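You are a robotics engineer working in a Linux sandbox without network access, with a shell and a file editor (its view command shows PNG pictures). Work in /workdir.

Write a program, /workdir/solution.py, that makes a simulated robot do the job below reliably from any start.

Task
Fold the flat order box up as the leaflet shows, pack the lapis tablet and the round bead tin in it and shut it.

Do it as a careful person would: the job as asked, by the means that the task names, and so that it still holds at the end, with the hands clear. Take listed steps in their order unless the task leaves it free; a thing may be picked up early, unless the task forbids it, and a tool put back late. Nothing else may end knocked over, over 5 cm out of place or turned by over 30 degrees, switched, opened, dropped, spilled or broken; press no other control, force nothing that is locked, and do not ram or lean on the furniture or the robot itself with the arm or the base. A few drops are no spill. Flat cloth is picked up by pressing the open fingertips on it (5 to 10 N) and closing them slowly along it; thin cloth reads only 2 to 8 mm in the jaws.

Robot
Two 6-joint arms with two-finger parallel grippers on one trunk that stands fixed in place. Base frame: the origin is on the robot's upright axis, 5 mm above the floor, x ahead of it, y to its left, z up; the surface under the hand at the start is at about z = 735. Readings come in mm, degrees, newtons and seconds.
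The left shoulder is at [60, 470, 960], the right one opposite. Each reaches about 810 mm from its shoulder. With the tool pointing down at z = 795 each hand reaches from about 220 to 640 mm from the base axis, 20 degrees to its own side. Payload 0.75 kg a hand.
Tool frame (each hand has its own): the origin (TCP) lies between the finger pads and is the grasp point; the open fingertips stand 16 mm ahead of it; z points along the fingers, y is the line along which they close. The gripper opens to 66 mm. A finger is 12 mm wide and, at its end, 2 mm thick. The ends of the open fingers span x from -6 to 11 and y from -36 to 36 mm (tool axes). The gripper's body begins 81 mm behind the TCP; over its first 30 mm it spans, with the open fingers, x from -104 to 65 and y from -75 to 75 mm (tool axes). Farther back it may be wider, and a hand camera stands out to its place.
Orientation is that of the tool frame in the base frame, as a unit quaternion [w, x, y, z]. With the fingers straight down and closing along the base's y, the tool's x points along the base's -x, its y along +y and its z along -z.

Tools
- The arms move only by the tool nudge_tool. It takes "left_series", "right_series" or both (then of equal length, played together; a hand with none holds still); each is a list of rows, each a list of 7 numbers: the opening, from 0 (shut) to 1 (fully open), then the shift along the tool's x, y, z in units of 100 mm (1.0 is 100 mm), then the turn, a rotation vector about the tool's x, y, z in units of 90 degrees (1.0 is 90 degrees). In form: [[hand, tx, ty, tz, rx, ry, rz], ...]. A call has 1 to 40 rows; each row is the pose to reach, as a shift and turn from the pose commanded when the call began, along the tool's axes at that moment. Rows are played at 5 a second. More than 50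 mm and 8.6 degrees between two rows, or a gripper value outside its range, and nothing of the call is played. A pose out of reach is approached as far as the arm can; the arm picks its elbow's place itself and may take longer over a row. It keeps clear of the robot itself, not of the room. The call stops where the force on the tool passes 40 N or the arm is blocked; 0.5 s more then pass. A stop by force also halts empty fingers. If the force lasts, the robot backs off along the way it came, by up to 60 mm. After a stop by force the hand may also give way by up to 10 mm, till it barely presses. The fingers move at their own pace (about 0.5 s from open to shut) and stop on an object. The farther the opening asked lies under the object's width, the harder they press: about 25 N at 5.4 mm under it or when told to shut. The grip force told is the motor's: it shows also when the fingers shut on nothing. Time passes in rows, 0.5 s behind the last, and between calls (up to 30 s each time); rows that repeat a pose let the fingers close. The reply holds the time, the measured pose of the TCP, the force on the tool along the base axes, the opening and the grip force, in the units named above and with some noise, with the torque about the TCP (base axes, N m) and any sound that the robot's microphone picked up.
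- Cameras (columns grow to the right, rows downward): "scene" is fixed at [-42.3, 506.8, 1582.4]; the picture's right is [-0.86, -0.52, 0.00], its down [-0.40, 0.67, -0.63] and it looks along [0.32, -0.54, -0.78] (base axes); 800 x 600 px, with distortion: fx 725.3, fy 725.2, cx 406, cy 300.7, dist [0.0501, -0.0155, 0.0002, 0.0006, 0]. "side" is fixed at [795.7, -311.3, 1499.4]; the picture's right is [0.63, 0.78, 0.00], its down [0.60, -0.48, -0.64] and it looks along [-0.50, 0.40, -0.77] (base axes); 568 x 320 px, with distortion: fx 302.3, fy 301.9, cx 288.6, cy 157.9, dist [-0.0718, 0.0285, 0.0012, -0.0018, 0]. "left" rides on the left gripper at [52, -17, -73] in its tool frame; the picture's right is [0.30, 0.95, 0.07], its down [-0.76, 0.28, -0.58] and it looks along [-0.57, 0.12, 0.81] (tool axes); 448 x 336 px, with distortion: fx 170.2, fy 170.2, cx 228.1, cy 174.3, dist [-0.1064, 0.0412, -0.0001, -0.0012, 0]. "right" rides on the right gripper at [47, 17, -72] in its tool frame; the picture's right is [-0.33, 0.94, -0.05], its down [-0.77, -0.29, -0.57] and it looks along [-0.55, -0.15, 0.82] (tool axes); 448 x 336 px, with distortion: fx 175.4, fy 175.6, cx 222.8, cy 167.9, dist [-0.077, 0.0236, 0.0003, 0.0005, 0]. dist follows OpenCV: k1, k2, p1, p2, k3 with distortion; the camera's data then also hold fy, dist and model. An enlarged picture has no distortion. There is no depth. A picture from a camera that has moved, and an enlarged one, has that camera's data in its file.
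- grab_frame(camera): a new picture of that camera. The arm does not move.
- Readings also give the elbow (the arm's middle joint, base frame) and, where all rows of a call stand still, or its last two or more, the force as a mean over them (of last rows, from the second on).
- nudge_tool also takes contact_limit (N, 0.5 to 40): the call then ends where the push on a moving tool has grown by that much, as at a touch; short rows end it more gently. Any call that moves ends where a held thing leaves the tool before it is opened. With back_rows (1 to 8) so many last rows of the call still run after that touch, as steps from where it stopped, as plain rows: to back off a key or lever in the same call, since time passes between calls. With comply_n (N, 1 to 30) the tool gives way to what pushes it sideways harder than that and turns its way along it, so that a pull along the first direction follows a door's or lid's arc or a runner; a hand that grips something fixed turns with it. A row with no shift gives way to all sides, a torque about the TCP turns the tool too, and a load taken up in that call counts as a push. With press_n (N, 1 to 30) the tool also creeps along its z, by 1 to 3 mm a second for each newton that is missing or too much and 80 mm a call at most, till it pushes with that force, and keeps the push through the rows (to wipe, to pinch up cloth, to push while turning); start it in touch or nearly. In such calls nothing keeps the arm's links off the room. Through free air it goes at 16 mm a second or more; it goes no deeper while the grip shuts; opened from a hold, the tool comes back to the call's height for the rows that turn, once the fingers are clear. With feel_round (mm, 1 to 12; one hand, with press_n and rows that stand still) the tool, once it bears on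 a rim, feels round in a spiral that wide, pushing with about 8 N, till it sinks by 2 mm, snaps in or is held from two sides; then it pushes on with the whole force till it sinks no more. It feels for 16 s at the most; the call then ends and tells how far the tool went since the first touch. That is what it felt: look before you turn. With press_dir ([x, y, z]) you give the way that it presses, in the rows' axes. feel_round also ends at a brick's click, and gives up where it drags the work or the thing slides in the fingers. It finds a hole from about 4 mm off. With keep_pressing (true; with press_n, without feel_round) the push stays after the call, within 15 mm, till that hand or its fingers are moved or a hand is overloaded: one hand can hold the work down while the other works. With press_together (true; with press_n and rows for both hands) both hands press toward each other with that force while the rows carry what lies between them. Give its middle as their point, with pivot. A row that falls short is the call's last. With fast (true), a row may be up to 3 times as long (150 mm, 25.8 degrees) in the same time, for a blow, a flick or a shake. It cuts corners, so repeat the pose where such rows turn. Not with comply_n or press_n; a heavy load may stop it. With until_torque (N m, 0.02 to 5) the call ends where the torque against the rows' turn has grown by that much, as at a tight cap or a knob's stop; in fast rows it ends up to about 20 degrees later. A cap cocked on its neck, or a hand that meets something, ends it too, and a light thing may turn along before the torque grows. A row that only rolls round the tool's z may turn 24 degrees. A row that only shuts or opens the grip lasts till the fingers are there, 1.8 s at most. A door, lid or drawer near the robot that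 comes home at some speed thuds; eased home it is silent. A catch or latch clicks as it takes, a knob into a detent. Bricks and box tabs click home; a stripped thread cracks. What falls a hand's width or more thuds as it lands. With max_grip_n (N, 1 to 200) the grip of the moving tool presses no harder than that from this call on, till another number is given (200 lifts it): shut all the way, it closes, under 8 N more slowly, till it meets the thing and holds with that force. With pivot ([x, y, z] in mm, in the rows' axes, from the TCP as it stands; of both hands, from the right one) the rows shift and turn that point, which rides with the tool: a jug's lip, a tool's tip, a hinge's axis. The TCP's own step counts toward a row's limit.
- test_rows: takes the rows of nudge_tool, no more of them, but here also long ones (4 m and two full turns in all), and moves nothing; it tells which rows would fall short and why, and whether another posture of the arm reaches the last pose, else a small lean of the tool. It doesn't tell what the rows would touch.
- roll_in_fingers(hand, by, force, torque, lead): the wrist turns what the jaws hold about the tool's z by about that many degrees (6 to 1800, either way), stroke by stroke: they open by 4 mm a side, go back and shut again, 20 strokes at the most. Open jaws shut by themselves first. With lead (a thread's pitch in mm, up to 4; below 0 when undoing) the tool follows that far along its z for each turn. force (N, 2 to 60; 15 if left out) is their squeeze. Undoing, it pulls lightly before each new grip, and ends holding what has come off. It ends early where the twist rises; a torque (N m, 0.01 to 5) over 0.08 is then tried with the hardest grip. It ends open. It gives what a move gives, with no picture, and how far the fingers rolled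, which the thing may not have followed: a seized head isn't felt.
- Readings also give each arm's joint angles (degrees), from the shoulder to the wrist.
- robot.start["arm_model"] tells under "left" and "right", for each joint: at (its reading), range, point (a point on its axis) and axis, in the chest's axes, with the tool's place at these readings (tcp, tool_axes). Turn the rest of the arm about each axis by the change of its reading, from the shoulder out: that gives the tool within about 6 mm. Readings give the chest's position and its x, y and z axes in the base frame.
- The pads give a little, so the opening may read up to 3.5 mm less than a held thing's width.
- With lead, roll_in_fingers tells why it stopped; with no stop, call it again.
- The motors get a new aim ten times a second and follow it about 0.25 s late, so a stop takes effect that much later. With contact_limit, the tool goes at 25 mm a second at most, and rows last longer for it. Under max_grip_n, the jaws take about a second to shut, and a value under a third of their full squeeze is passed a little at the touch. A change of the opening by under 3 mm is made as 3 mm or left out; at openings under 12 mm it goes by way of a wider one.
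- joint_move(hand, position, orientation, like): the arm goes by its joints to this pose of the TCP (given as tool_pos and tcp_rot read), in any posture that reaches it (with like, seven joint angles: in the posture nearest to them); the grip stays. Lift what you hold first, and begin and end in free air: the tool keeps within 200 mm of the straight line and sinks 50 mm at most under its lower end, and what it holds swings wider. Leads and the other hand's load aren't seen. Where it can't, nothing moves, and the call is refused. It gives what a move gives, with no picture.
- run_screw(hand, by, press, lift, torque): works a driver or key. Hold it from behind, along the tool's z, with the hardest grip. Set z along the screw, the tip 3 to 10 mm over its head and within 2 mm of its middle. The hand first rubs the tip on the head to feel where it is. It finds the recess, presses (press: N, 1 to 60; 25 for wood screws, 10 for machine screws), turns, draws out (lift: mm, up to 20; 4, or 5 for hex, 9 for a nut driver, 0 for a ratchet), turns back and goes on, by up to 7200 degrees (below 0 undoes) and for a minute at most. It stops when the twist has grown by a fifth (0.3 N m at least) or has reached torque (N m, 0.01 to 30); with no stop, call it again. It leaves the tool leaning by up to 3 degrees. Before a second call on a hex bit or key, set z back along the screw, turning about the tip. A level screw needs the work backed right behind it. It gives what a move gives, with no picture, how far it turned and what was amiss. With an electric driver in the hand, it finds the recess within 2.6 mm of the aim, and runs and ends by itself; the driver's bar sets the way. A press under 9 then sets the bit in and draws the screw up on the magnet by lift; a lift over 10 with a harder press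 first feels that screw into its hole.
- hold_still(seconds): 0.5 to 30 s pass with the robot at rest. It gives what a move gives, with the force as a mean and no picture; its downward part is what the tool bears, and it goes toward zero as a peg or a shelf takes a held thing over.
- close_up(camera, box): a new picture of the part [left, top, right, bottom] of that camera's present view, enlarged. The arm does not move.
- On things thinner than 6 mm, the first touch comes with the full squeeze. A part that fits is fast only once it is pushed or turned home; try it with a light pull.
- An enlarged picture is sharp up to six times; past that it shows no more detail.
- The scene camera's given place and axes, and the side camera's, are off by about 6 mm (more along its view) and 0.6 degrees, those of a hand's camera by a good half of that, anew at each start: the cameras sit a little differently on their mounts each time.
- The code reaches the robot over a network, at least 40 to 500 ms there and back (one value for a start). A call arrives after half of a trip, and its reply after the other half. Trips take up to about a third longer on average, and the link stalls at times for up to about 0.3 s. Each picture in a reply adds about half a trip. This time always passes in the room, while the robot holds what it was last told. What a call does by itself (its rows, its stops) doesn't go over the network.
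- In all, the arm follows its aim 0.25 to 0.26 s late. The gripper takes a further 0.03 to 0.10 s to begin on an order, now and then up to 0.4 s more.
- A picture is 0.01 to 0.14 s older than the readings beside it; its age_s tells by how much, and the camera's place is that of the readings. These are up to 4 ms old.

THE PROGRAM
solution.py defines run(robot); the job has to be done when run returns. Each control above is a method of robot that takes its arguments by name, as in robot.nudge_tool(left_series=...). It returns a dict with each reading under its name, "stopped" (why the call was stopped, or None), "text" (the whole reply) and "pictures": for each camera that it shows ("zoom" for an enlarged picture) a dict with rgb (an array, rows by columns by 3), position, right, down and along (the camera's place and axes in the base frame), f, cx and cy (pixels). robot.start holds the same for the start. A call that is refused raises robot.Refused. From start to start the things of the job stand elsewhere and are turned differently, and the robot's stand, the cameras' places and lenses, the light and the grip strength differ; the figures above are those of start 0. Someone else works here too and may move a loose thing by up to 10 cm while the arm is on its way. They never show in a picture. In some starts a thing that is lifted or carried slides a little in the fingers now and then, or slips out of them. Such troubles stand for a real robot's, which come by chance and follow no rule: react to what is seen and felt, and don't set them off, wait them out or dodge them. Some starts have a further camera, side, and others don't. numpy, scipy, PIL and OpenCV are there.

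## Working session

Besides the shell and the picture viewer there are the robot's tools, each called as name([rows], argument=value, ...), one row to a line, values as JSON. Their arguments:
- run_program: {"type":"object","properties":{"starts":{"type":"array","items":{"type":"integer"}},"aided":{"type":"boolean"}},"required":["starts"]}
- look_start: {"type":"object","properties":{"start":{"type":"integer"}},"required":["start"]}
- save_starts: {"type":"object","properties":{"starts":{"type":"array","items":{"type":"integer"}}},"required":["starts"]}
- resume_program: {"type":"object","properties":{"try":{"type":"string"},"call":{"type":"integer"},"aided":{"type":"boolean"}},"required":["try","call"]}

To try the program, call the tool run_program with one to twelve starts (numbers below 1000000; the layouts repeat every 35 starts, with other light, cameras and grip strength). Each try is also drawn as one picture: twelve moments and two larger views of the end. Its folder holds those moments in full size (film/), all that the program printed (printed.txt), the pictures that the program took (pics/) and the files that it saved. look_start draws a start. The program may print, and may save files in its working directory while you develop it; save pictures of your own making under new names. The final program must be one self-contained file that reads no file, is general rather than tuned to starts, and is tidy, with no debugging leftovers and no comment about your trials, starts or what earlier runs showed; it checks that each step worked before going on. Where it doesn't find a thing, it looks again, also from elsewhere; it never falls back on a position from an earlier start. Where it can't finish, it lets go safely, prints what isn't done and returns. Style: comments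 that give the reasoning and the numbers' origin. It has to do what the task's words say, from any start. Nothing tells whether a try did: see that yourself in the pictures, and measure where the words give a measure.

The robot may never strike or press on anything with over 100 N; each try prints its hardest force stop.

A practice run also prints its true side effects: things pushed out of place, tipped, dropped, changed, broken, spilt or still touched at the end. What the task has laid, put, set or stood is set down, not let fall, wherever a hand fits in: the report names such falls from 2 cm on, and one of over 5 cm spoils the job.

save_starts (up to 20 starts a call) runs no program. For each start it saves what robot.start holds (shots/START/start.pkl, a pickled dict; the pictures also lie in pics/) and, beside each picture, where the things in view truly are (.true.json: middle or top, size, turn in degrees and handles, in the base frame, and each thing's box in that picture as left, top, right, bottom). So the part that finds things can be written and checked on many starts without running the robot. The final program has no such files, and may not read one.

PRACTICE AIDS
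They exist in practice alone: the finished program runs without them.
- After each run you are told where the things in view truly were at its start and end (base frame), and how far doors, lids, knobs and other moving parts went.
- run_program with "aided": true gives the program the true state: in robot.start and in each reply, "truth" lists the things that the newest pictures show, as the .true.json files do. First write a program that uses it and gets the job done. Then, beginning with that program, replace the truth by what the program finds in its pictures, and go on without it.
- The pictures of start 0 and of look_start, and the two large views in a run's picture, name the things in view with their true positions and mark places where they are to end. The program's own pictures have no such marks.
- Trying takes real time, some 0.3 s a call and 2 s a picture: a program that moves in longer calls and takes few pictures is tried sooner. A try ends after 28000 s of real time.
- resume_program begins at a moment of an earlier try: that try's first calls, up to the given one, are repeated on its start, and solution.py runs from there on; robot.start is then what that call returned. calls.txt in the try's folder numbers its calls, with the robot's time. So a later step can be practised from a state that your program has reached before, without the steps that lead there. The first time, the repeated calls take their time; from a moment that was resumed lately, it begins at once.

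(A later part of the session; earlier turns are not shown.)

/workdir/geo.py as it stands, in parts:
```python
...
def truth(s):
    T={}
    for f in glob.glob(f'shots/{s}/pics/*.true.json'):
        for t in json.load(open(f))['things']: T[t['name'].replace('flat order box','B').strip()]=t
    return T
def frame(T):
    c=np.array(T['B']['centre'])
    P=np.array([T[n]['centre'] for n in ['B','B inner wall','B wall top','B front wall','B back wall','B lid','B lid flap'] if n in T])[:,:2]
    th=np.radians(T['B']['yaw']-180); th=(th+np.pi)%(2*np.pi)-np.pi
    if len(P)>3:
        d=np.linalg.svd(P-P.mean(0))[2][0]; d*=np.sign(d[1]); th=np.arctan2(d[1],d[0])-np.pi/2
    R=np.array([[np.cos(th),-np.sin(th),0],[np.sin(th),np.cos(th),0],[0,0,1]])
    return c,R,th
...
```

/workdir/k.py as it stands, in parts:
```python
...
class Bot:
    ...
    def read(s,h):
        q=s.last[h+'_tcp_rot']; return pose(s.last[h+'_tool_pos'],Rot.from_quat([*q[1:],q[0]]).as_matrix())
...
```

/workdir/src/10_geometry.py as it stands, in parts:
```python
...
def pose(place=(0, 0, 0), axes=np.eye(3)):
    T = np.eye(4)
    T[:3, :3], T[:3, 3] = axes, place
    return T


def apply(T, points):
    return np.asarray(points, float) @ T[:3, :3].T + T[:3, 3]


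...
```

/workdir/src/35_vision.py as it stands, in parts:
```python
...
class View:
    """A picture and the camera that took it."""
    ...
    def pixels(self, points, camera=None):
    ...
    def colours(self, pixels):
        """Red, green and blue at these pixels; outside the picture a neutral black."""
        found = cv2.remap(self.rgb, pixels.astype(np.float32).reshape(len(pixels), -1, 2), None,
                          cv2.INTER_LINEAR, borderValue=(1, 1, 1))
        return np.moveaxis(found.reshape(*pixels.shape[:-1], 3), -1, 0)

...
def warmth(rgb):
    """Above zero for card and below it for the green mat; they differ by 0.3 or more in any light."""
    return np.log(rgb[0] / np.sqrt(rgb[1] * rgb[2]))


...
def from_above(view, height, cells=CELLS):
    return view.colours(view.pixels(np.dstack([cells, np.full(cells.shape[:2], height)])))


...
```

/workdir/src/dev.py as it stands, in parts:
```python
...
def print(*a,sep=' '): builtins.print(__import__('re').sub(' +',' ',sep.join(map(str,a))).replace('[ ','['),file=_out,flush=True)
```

View /workdir/tmp/m.jpg

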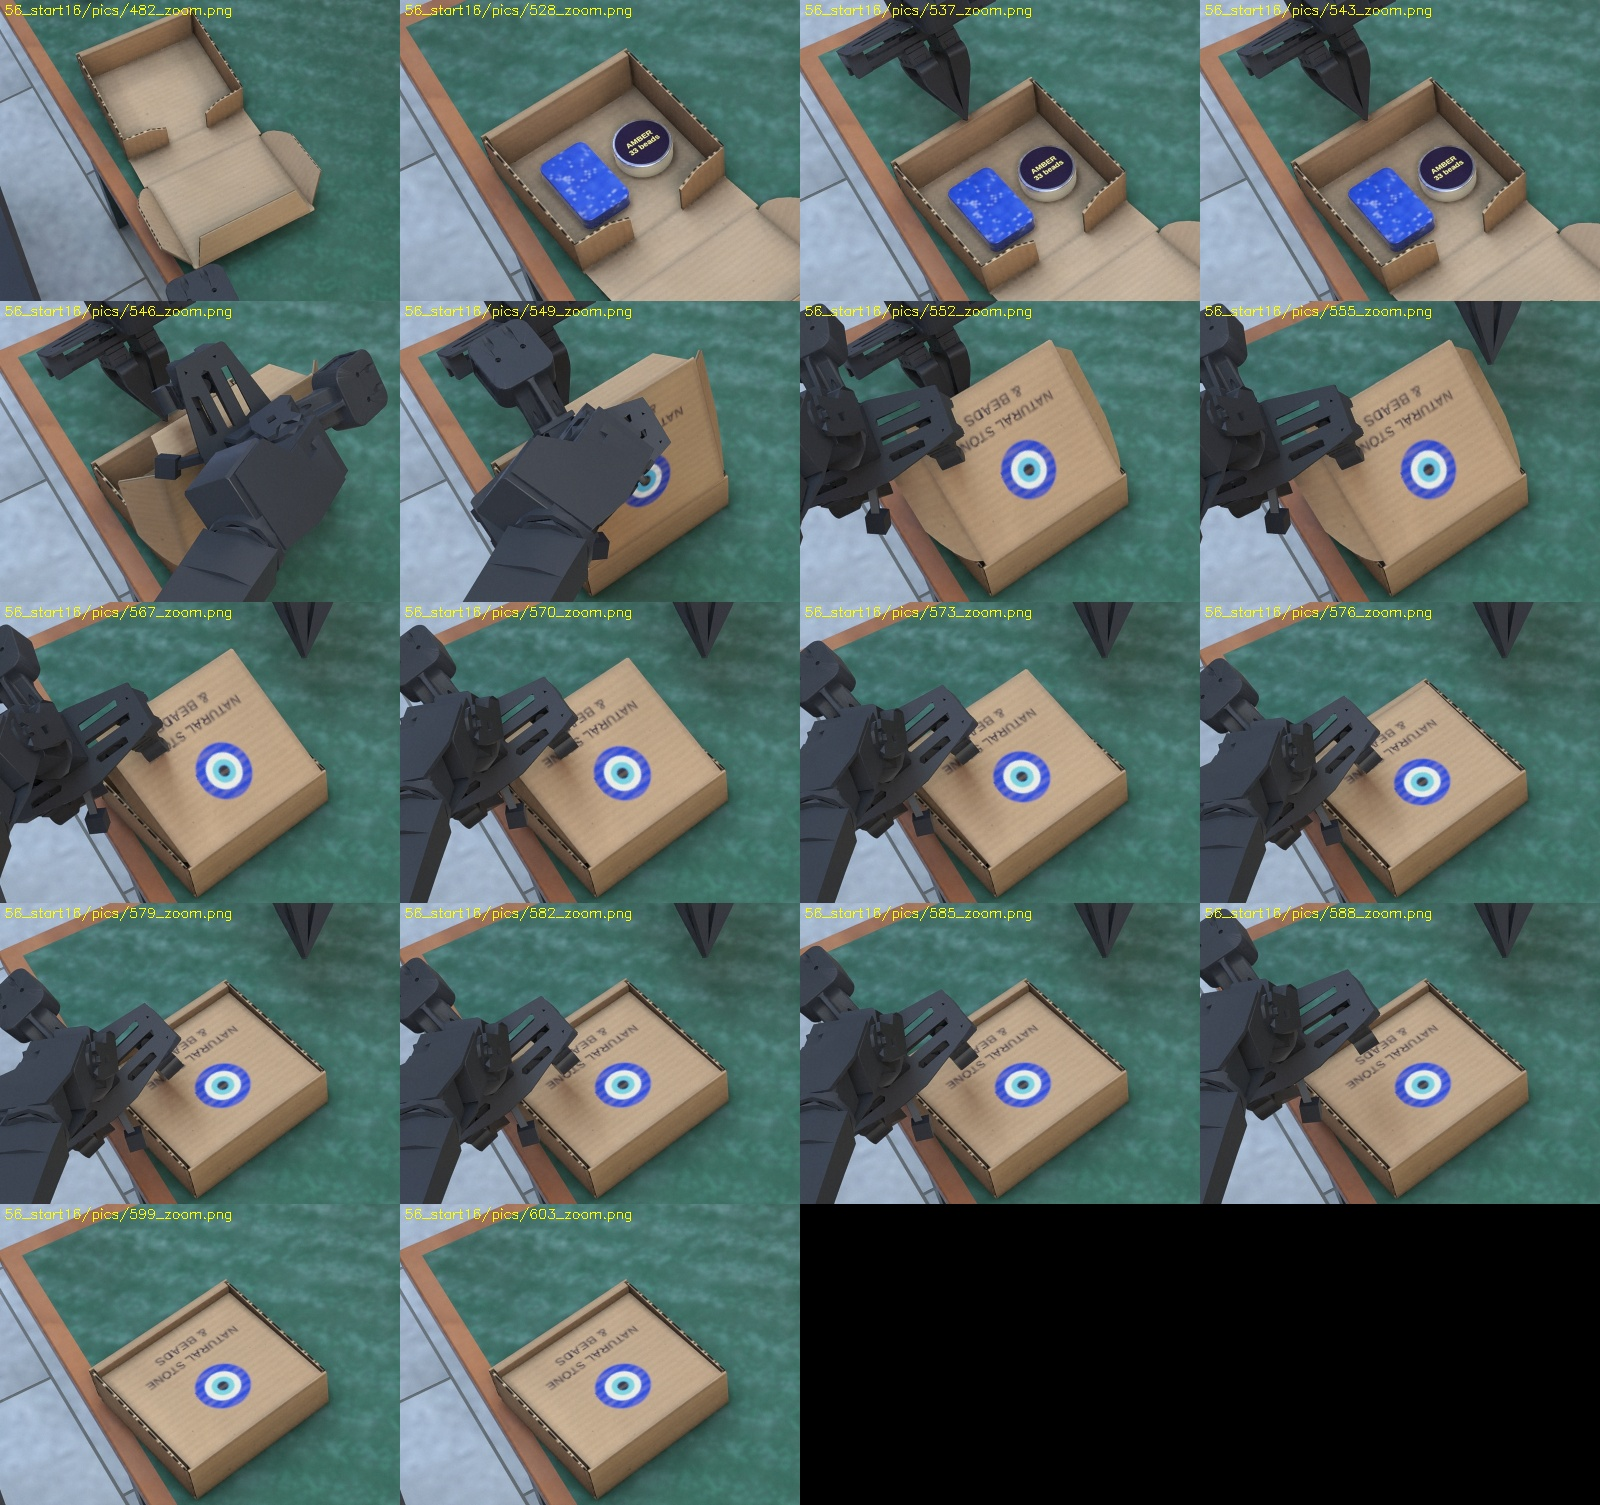

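```bash
cd /workdir && cat top3.py geo.py; ls shots/0 shots/0/pics
```

```text
import pickle,glob,sys
from geo import truth,frame
exec(''.join(open(f).read() for f in sorted(glob.glob('src/[123]*.py'))))
ims=[]
G=np.stack(np.meshgrid(np.arange(560,-640,-3.),np.arange(840,120,-3.)),-1)[...,::-1]
def px(p): return (int((560-p[1])/3),int((840-p[0])/3))
for s in range(20):
    st=pickle.load(open(f'shots/{s}/start.pkl','rb')); T=truth(s); z=T['B']['centre'][2]-1.5
    a,b=[np.moveaxis(from_above(View(st['pictures'][c]),z,G),0,-1) for c in('scene','side')]
    im=np.where((a.max(2)<85)[...,None]&(b.max(2)>a.max(2))[...,None],b,a).clip(0,255).astype(np.uint8)[:,:,::-1].copy()
    for n in PANELS: cv2.polylines(im,[np.array([px(p+[392,55]) for p in PANELS[n].outline])],1,(0,0,255),1)
    cv2.putText(im,str(s),(3,15),0,.5,(0,255,255),2); ims.append(im)
cv2.imwrite('tmp/m.jpg',np.vstack([np.hstack(ims[i:i+4]) for i in range(0,20,4)]))
import json,glob,pickle,numpy as np,cv2
def truth(s):
    T={}
    for f in glob.glob(f'shots/{s}/pics/*.true.json'):
        for t in json.load(open(f))['things']: T[t['name'].replace('flat order box','B').strip()]=t
    return T
def frame(T):
    c=np.array(T['B']['centre'])
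    P=np.array([T[n]['centre'] for n in ['B','B inner wall','B wall top','B front wall','B back wall','B lid','B lid flap'] if n in T])[:,:2]
    th=np.radians(T['B']['yaw']-180); th=(th+np.pi)%(2*np.pi)-np.pi
    if len(P)>3:
        d=np.linalg.svd(P-P.mean(0))[2][0]; d*=np.sign(d[1]); th=np.arctan2(d[1],d[0])-np.pi/2
    R=np.array([[np.cos(th),-np.sin(th),0],[np.sin(th),np.cos(th),0],[0,0,1]])
    return c,R,th
def proj(cam,P):
    d=P-np.array(cam['position']); z=d@np.array(cam['along']); x=d@np.array(cam['right'])/z; y=d@np.array(cam['down'])/z
    k=cam.get('dist')
    if k is not None:
        r2=x*x+y*y; s=1+k[0]*r2+k[1]*r2*r2+k[4]*r2**3
        x,y=x*s+2*k[2]*x*y+k[3]*(r2+2*x*x),y*s+k[2]*(r2+2*y*y)+2*k[3]*x*y
    return np.stack([cam['f']*x+cam['cx'],cam.get('fy',cam['f'])*y+cam['cy']],-1)
if __name__=='__main__':
    acc={}
    for s in range(20):
        T=truth(s); c,R,th=frame(T)
        for n,t in T.items():
            if 'pivot' in t:
                acc.setdefault(n,[]).append(np.r_[(np.array(t['pivot'])-c)@R,(np.array(t['centre'])-c)@R,(np.array(t.get('handles',[c])[0])-c)@R,np.array(t['axis'])@R])
        print(s,np.round(np.degrees(th),1),'tab',np.round((np.array(T['lapis tablet']['centre'])-c)@R),'tin',np.round((np.array(T['round bead tin']['centre'])-c)@R))
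    np.set_printoptions(precision=1,suppress=True,linewidth=200)
    for n,a in sorted(acc.items()): print(f'{n:20s}',np.mean(a,0))
    T=truth(0); c,R,th=frame(T)
shots/0:
pics
start.pkl

shots/0/pics:
000_left.json
000_left.png
000_left.true.json
000_right.json
000_right.png
000_right.true.json
000_scene.json
000_scene.png
000_scene.true.json
000_side.json
000_side.png
000_side.true.json
```

```bash
cd /workdir && sed -i 's/\[392,55\]/[410,110]/; s/np.arange(840,120,-3.)/np.arange(840,60,-3.)/' top3.py && python3 top3.py
```

```text
(no output)
```

View /workdir/tmp/m.jpg

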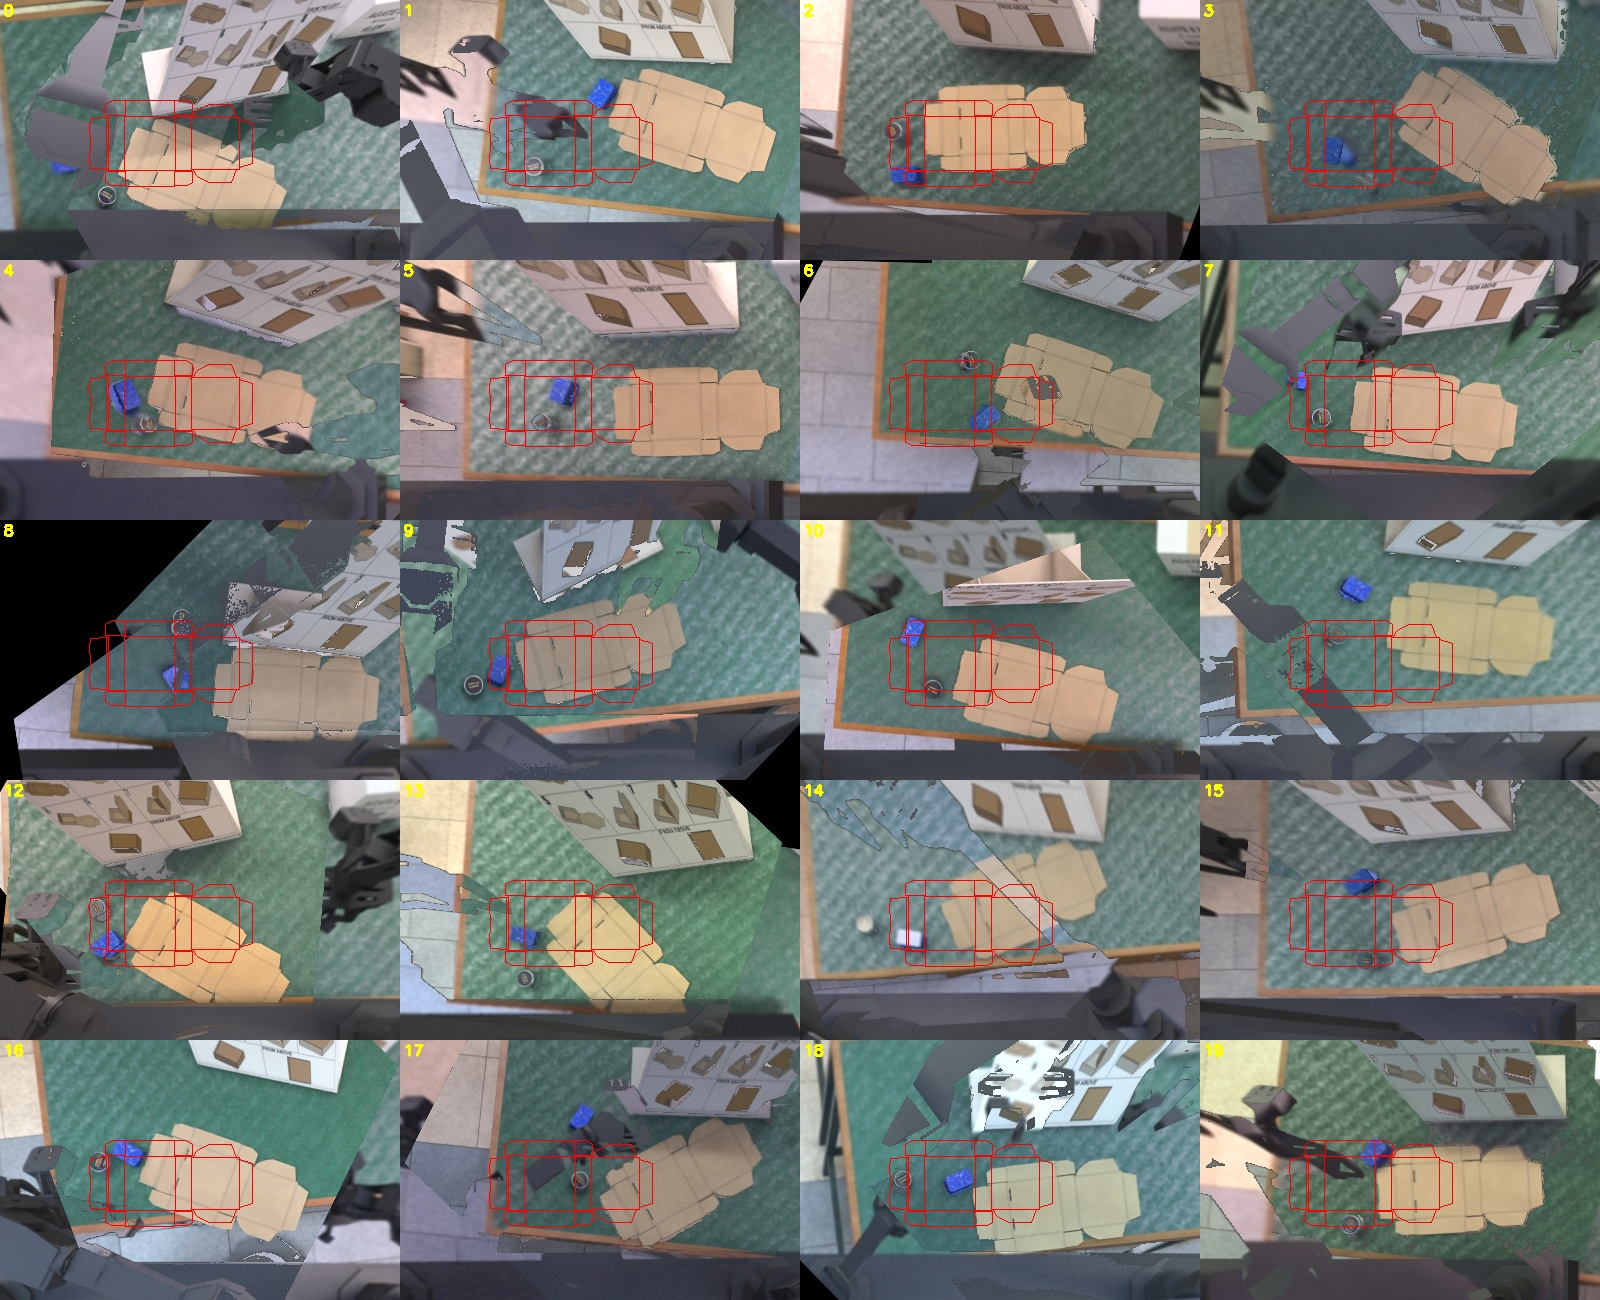

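```bash
cd /workdir && cat > col3.py <<'E'
import pickle,glob,sys,json
from geo import truth,frame
exec(''.join(open(f).read() for f in sorted(glob.glob('src/[123]*.py'))))
np.set_printoptions(precision=2,suppress=True,linewidth=200)
ims=[]
G=np.stack(np.meshgrid(np.arange(560,-640,-6.),np.arange(840,60,-6.)),-1)[...,::-1]
print([n for n in truth(0) if not n.startswith('B')])
for s in range(20):
    st=pickle.load(open(f'shots/{s}/start.pkl','rb')); T=truth(s); c,R,th=frame(T); z=c[2]-1.5; B=pose([c[0],c[1],z],R)
    out=[]
    for cam in('scene','side'):
        v=View(st['pictures'][cam]); P=apply(B,[[x,y,3] for x in range(-60,61,10) for y in range(-250,151,10)]); C=v.colours(v.pixels(P)); C=C[:,(C[0]>110)&(warmth(C)>.03)]
        m=np.median(C,1); rgb=from_above(v,z,G); g=np.log(rgb[1]/rgb[0])+np.log(m[0]/m[1])
        ring=v.colours(v.pixels(apply(B,[[x,y,0] for x in(-150,150) for y in range(-250,151,10)])))
        out+=[np.round(st['pictures'][cam]['position'],-1).astype(int),'%.2f %.2f %d ring %.2f'%(np.log(m[0]/m[1]),np.log(m[1]/m[2]),m[1],np.percentile(np.log(ring[1]/ring[0]),60)+np.log(m[0]/m[1]))]
        im=cv2.applyColorMap(np.clip(np.floor(g/.1)*.1/.6*255,0,255).astype(np.uint8),cv2.COLORMAP_JET); im[rgb[1]<45]=0; cv2.putText(im,str(s),(3,15),0,.5,(255,255,255),2); ims.append(im)
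    print(s,*out)
cv2.imwrite('tmp/m.jpg',np.vstack([np.hstack(ims[i:i+8]) for i in range(0,40,8)]))
E
python3 col3.py
```

```text
['lapis tablet', 'round bead tin']
0 [ -40  510 1580] 0.15 0.16 189 ring 0.29 [ 800 -310 1500] 0.05 0.25 148 ring 0.40
1 [ 170 -810 1530] 0.17 0.20 189 ring 0.46 [ -430 -1150  1990] 0.19 0.09 190 ring 0.41
2 [ 120 -680 1370] 0.21 0.27 173 ring 0.38 [  -90 -1290  1750] 0.20 0.22 164 ring 0.32
3 [ 190 -860 1430] 0.15 0.14 142 ring 0.43 [ -630 -1480  2270] 0.06 0.13 158 ring 0.36
4 [ 370  910 1580] 0.21 0.16 154 ring 0.39 [ -580 -1000  1800] 0.21 0.04 165 ring 0.41
5 [ 160 -950 1340] 0.22 0.21 157 ring 0.33 [ -490 -1340  1710] 0.14 0.14 149 ring 0.28
6 [ 430  350 1580] 0.10 0.20 147 ring 0.34 [ 980 -190 1580] 0.20 0.25 142 ring 0.44
7 [ -50  340 1560] 0.18 0.19 173 ring 0.44 [-840 1000 2290] 0.04 0.30 165 ring 0.31
8 [  70  350 1470] 0.10 0.10 152 ring 0.13 [ 750  190 1470] 0.15 0.10 174 ring 0.11
9 [-430  440 1760] 0.08 0.10 144 ring 0.35 [ 390 -510 1580] 0.18 0.19 179 ring 0.56
10 [ 900  150 1490] 0.19 0.19 165 ring 0.42 [ -100 -1030  2090] 0.09 0.21 155 ring 0.44
11 [ 200  870 1590] 0.06 0.26 176 ring 0.29 [ 180 -480 1770] 0.10 0.27 186 ring 0.45
12 [ 320 -510 1620] 0.23 0.34 183 ring 0.43 [  60  370 1620] 0.15 0.27 174 ring 0.40
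13 [ 130 -820 1430] 0.10 0.30 197 ring 0.41 [ 930 -240 1550] 0.14 0.22 174 ring 0.47
14 [ -970 -1210  2060] 0.10 0.18 172 ring 0.27 [  60 1030 1590] 0.08 0.07 185 ring 0.23
15 [  -20 -1560  1710] 0.14 0.16 160 ring 0.34 [-180  230 1400] 0.13 0.11 153 ring 0.38
16 [ 270 -510 1630] 0.10 0.14 193 ring 0.58 [ 190  620 1920] 0.14 0.10 187 ring 0.46
17 [ -90  310 1900] 0.12 0.13 141 ring 0.41 [  30 -950 1830] 0.19 0.09 131 ring 0.41
18 [-100  390 1480] -0.01 0.14 183 ring 0.33 [-280  600 2240] 0.04 0.15 219 ring 0.18
19 [  120 -1060  1740] 0.13 0.25 177 ring 0.42 [ -460 -1270  1840] 0.31 0.16 178 ring 0.36
```

View /workdir/tmp/m.jpg

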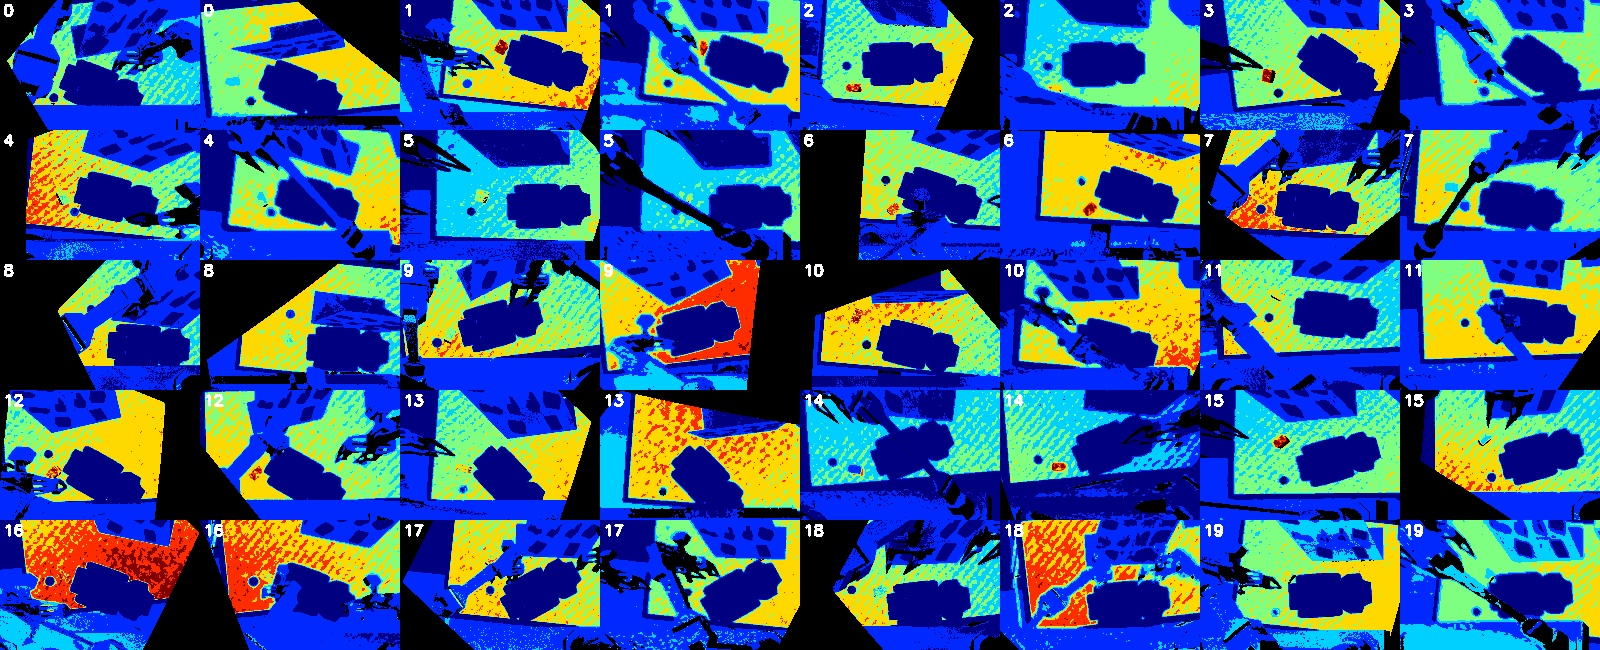

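```bash
cd /workdir && sed -i 's|g=np.log(rgb\[1\]/rgb\[0\])+np.log(m\[0\]/m\[1\])|f=lambda c:np.log(c[1]/c[0]**.6/c[2]**.4); g=f(rgb)-f(m)|; s|np.floor(g/.1)\*.1/.6|np.floor(g/.03)/6|; s|    print(s,\*out)||' col3.py && python3 col3.py
```

```text
['lapis tablet', 'round bead tin']
```

View /workdir/tmp/m.jpg

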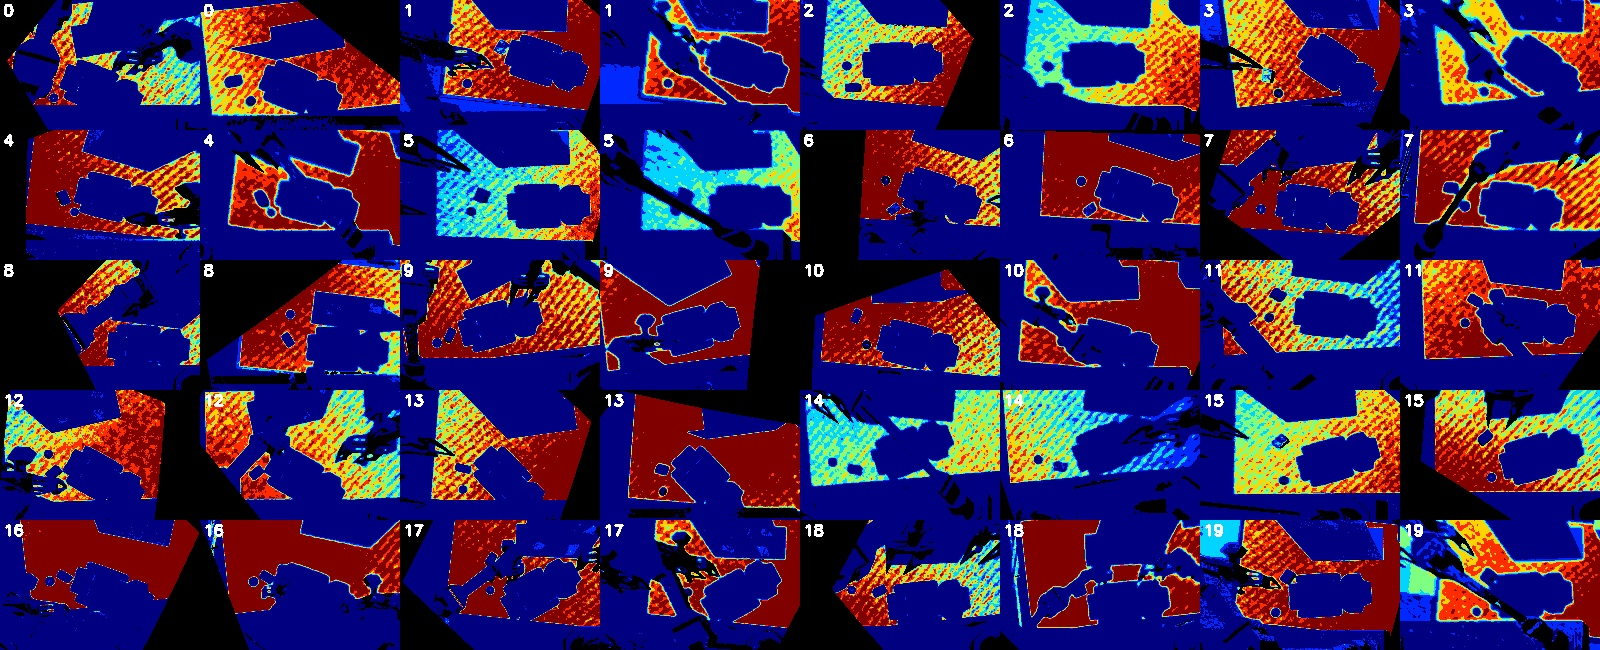

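```bash
cd /workdir && cat runs/056*/pics/528_zoom.json | head -c 900; echo; python3 -c "
import cv2
a=cv2.imread('runs/056_start16/pics/528_zoom.png');print(a.shape)"; cat d_all.py; cat src/devhand.py | head -5; cat tv1.py
```

```text
{"position": [267.6, -511.8, 1634.0], "right": [0.8979, -0.4402, 0.0], "down": [-0.3757, -0.7664, -0.521], "along": [0.2293, 0.4678, -0.8535], "f": 2228.5, "cx": 733.3, "cy": 479.7, "age_s": 0.047}
(602, 800, 3)
def steps(j,L,R):
    z=j.room.table
    if j.fake: j.box.frame=pose([415,-86,z],rz(-18)); j.park(R); j.hold(L,10,38,x=-10)
    j.fold('far side',-25,133,45); j.park(L); j.shift(R,1,pose([415,10,z]))
    j.park(R); j.hold(L,0,38,x=20,brace=(-9,0)); j.fold('near side',-40,133,45); j.go(L,Step(L.goal,push=-40*Z))
    j.ear(R,-1,10); j.ear(R,1,10); j.park(R); j.park(L); j.hold(R,-88,25)
    j.ear(L,-1,20); j.ear(L,1,20); j.park(L); j.show('front ears',pic=1); j.film=('front',); j.focus=(0,70,30); j.front()
def block(x, y, z, step=8):
    """Points on the faces of a box that spans these three ranges."""
    grids = [np.linspace(*r, int(abs(r[1] - r[0]) / step) + 2) for r in (x, y, z)]
    points = np.stack(np.meshgrid(*grids, indexing="ij"), -1)
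    inner = np.zeros(points.shape[:3], bool)
exec(''.join(open('src/'+f).read() for f in['10_geometry.py','15_hand.py','20_arm.py','30_box.py','35_vision.py']))
import geo,pickle,time
for s in range(20):
    T=geo.truth(s); c,R,th=geo.frame(T); d=pickle.load(open(f'shots/{s}/start.pkl','rb')); o=[]
    for n in('scene','side','left','right'):
        v=View(d['pictures'][n]); P=v.pose; t=time.time(); sc,b=find_blank(v,740); t1=time.time()
        if b is None: o.append('none'); continue
        k,I=fit_camera(v,b); F=P@inv(v.pose)@b.frame
        o.append(f"{sc:.2f} e{norm(b.frame[:2,3]-c[:2]):3.0f} n{k:3d} e{norm(F[:3,3]-c):3.0f}")
    print(s,' | '.join(o))
print(t1-t,time.time()-t1)
```

View /workdir/runs/056_start16/pics/528_zoom.png

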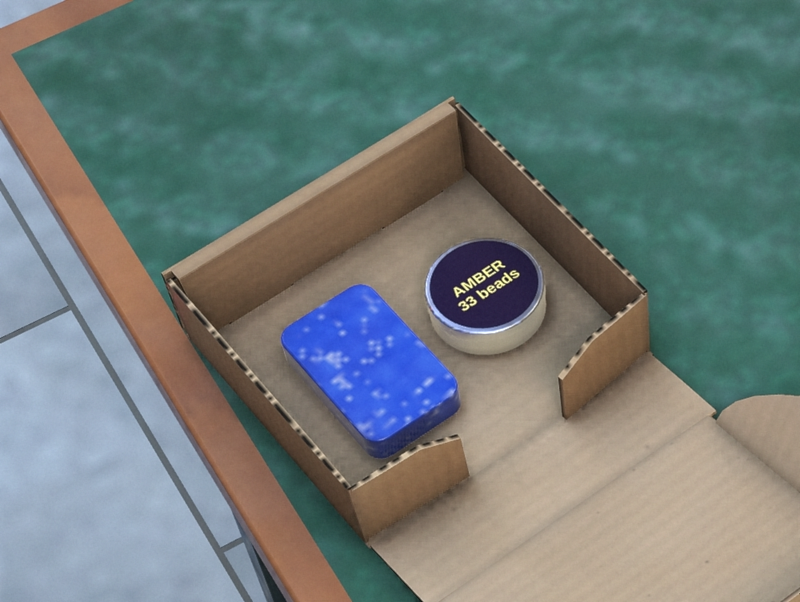

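```bash
cd /workdir && cat > fl.py <<'E'
import cv2,numpy as np
a=cv2.imread('runs/056_start16/pics/528_zoom.png')[:,:,2].astype(np.float32)
for p,q in(((455,102),(644,290)),((171,280),(349,487))):
    P=np.linspace(p,q,294).astype(np.float32); s=np.log(cv2.remap(a,P[None],None,cv2.INTER_LINEAR)[0]+8); y=np.linspace(73.3,-73.3,294); s-=s.mean()
    per=np.arange(2.5,20,.05); A=np.array([(s*np.exp(2j*np.pi*y/k)).mean() for k in per]); i=abs(A).argmax(); print(per[i],abs(A[i]),np.angle(A[i],1),s.std()); print(np.exp(s)[20:100].round(1))
E
python3 fl.py
```

```text
16.89999999999995 0.18748661773298156 126.77103180249006 0.39145333
[0.7 0.7 0.7 0.7 0.7 0.7 0.7 0.7 0.7 0.7 0.9 1.1 1.4 1.6 1.6 1.4 1.2 0.9
 0.9 1.1 1.4 1.7 2.  1.8 1.5 1.2 0.9 0.7 0.7 0.7 0.7 0.7 0.7 0.7 0.7 0.7
 0.7 0.7 0.7 0.8 1.1 1.4 1.8 2.  2.1 1.7 1.4 1.  0.9 1.2 1.6 1.9 2.1 1.9
 1.6 1.2 0.8 0.7 0.7 0.7 0.7 0.7 0.7 0.7 0.7 0.7 0.7 0.7 0.7 0.8 1.  1.4
 1.7 2.  2.1 1.8 1.4 1.  0.8 1.1]
17.199999999999946 0.09507270573735883 96.675458421534 0.21032712
[1.  1.  1.  1.1 1.  1.  1.  1.  1.  1.  1.1 1.3 1.4 1.5 1.5 1.4 1.4 1.4
 1.3 1.2 1.1 1.1 1.  1.  1.  1.  1.  1.  1.  1.  1.  1.  1.  1.  1.  0.9
 1.  0.9 0.9 1.  1.  1.1 1.1 1.1 1.2 1.3 1.4 1.5 1.5 1.4 1.2 1.1 1.  1.
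 1.1 1.2 1.3 1.3 1.2 1.1 1.  0.9 0.9 0.9 0.9 0.9 0.9 0.9 0.9 0.9 0.9 0.9
 0.9 0.9 0.9 1.1 1.2 1.3 1.4 1.4]
```

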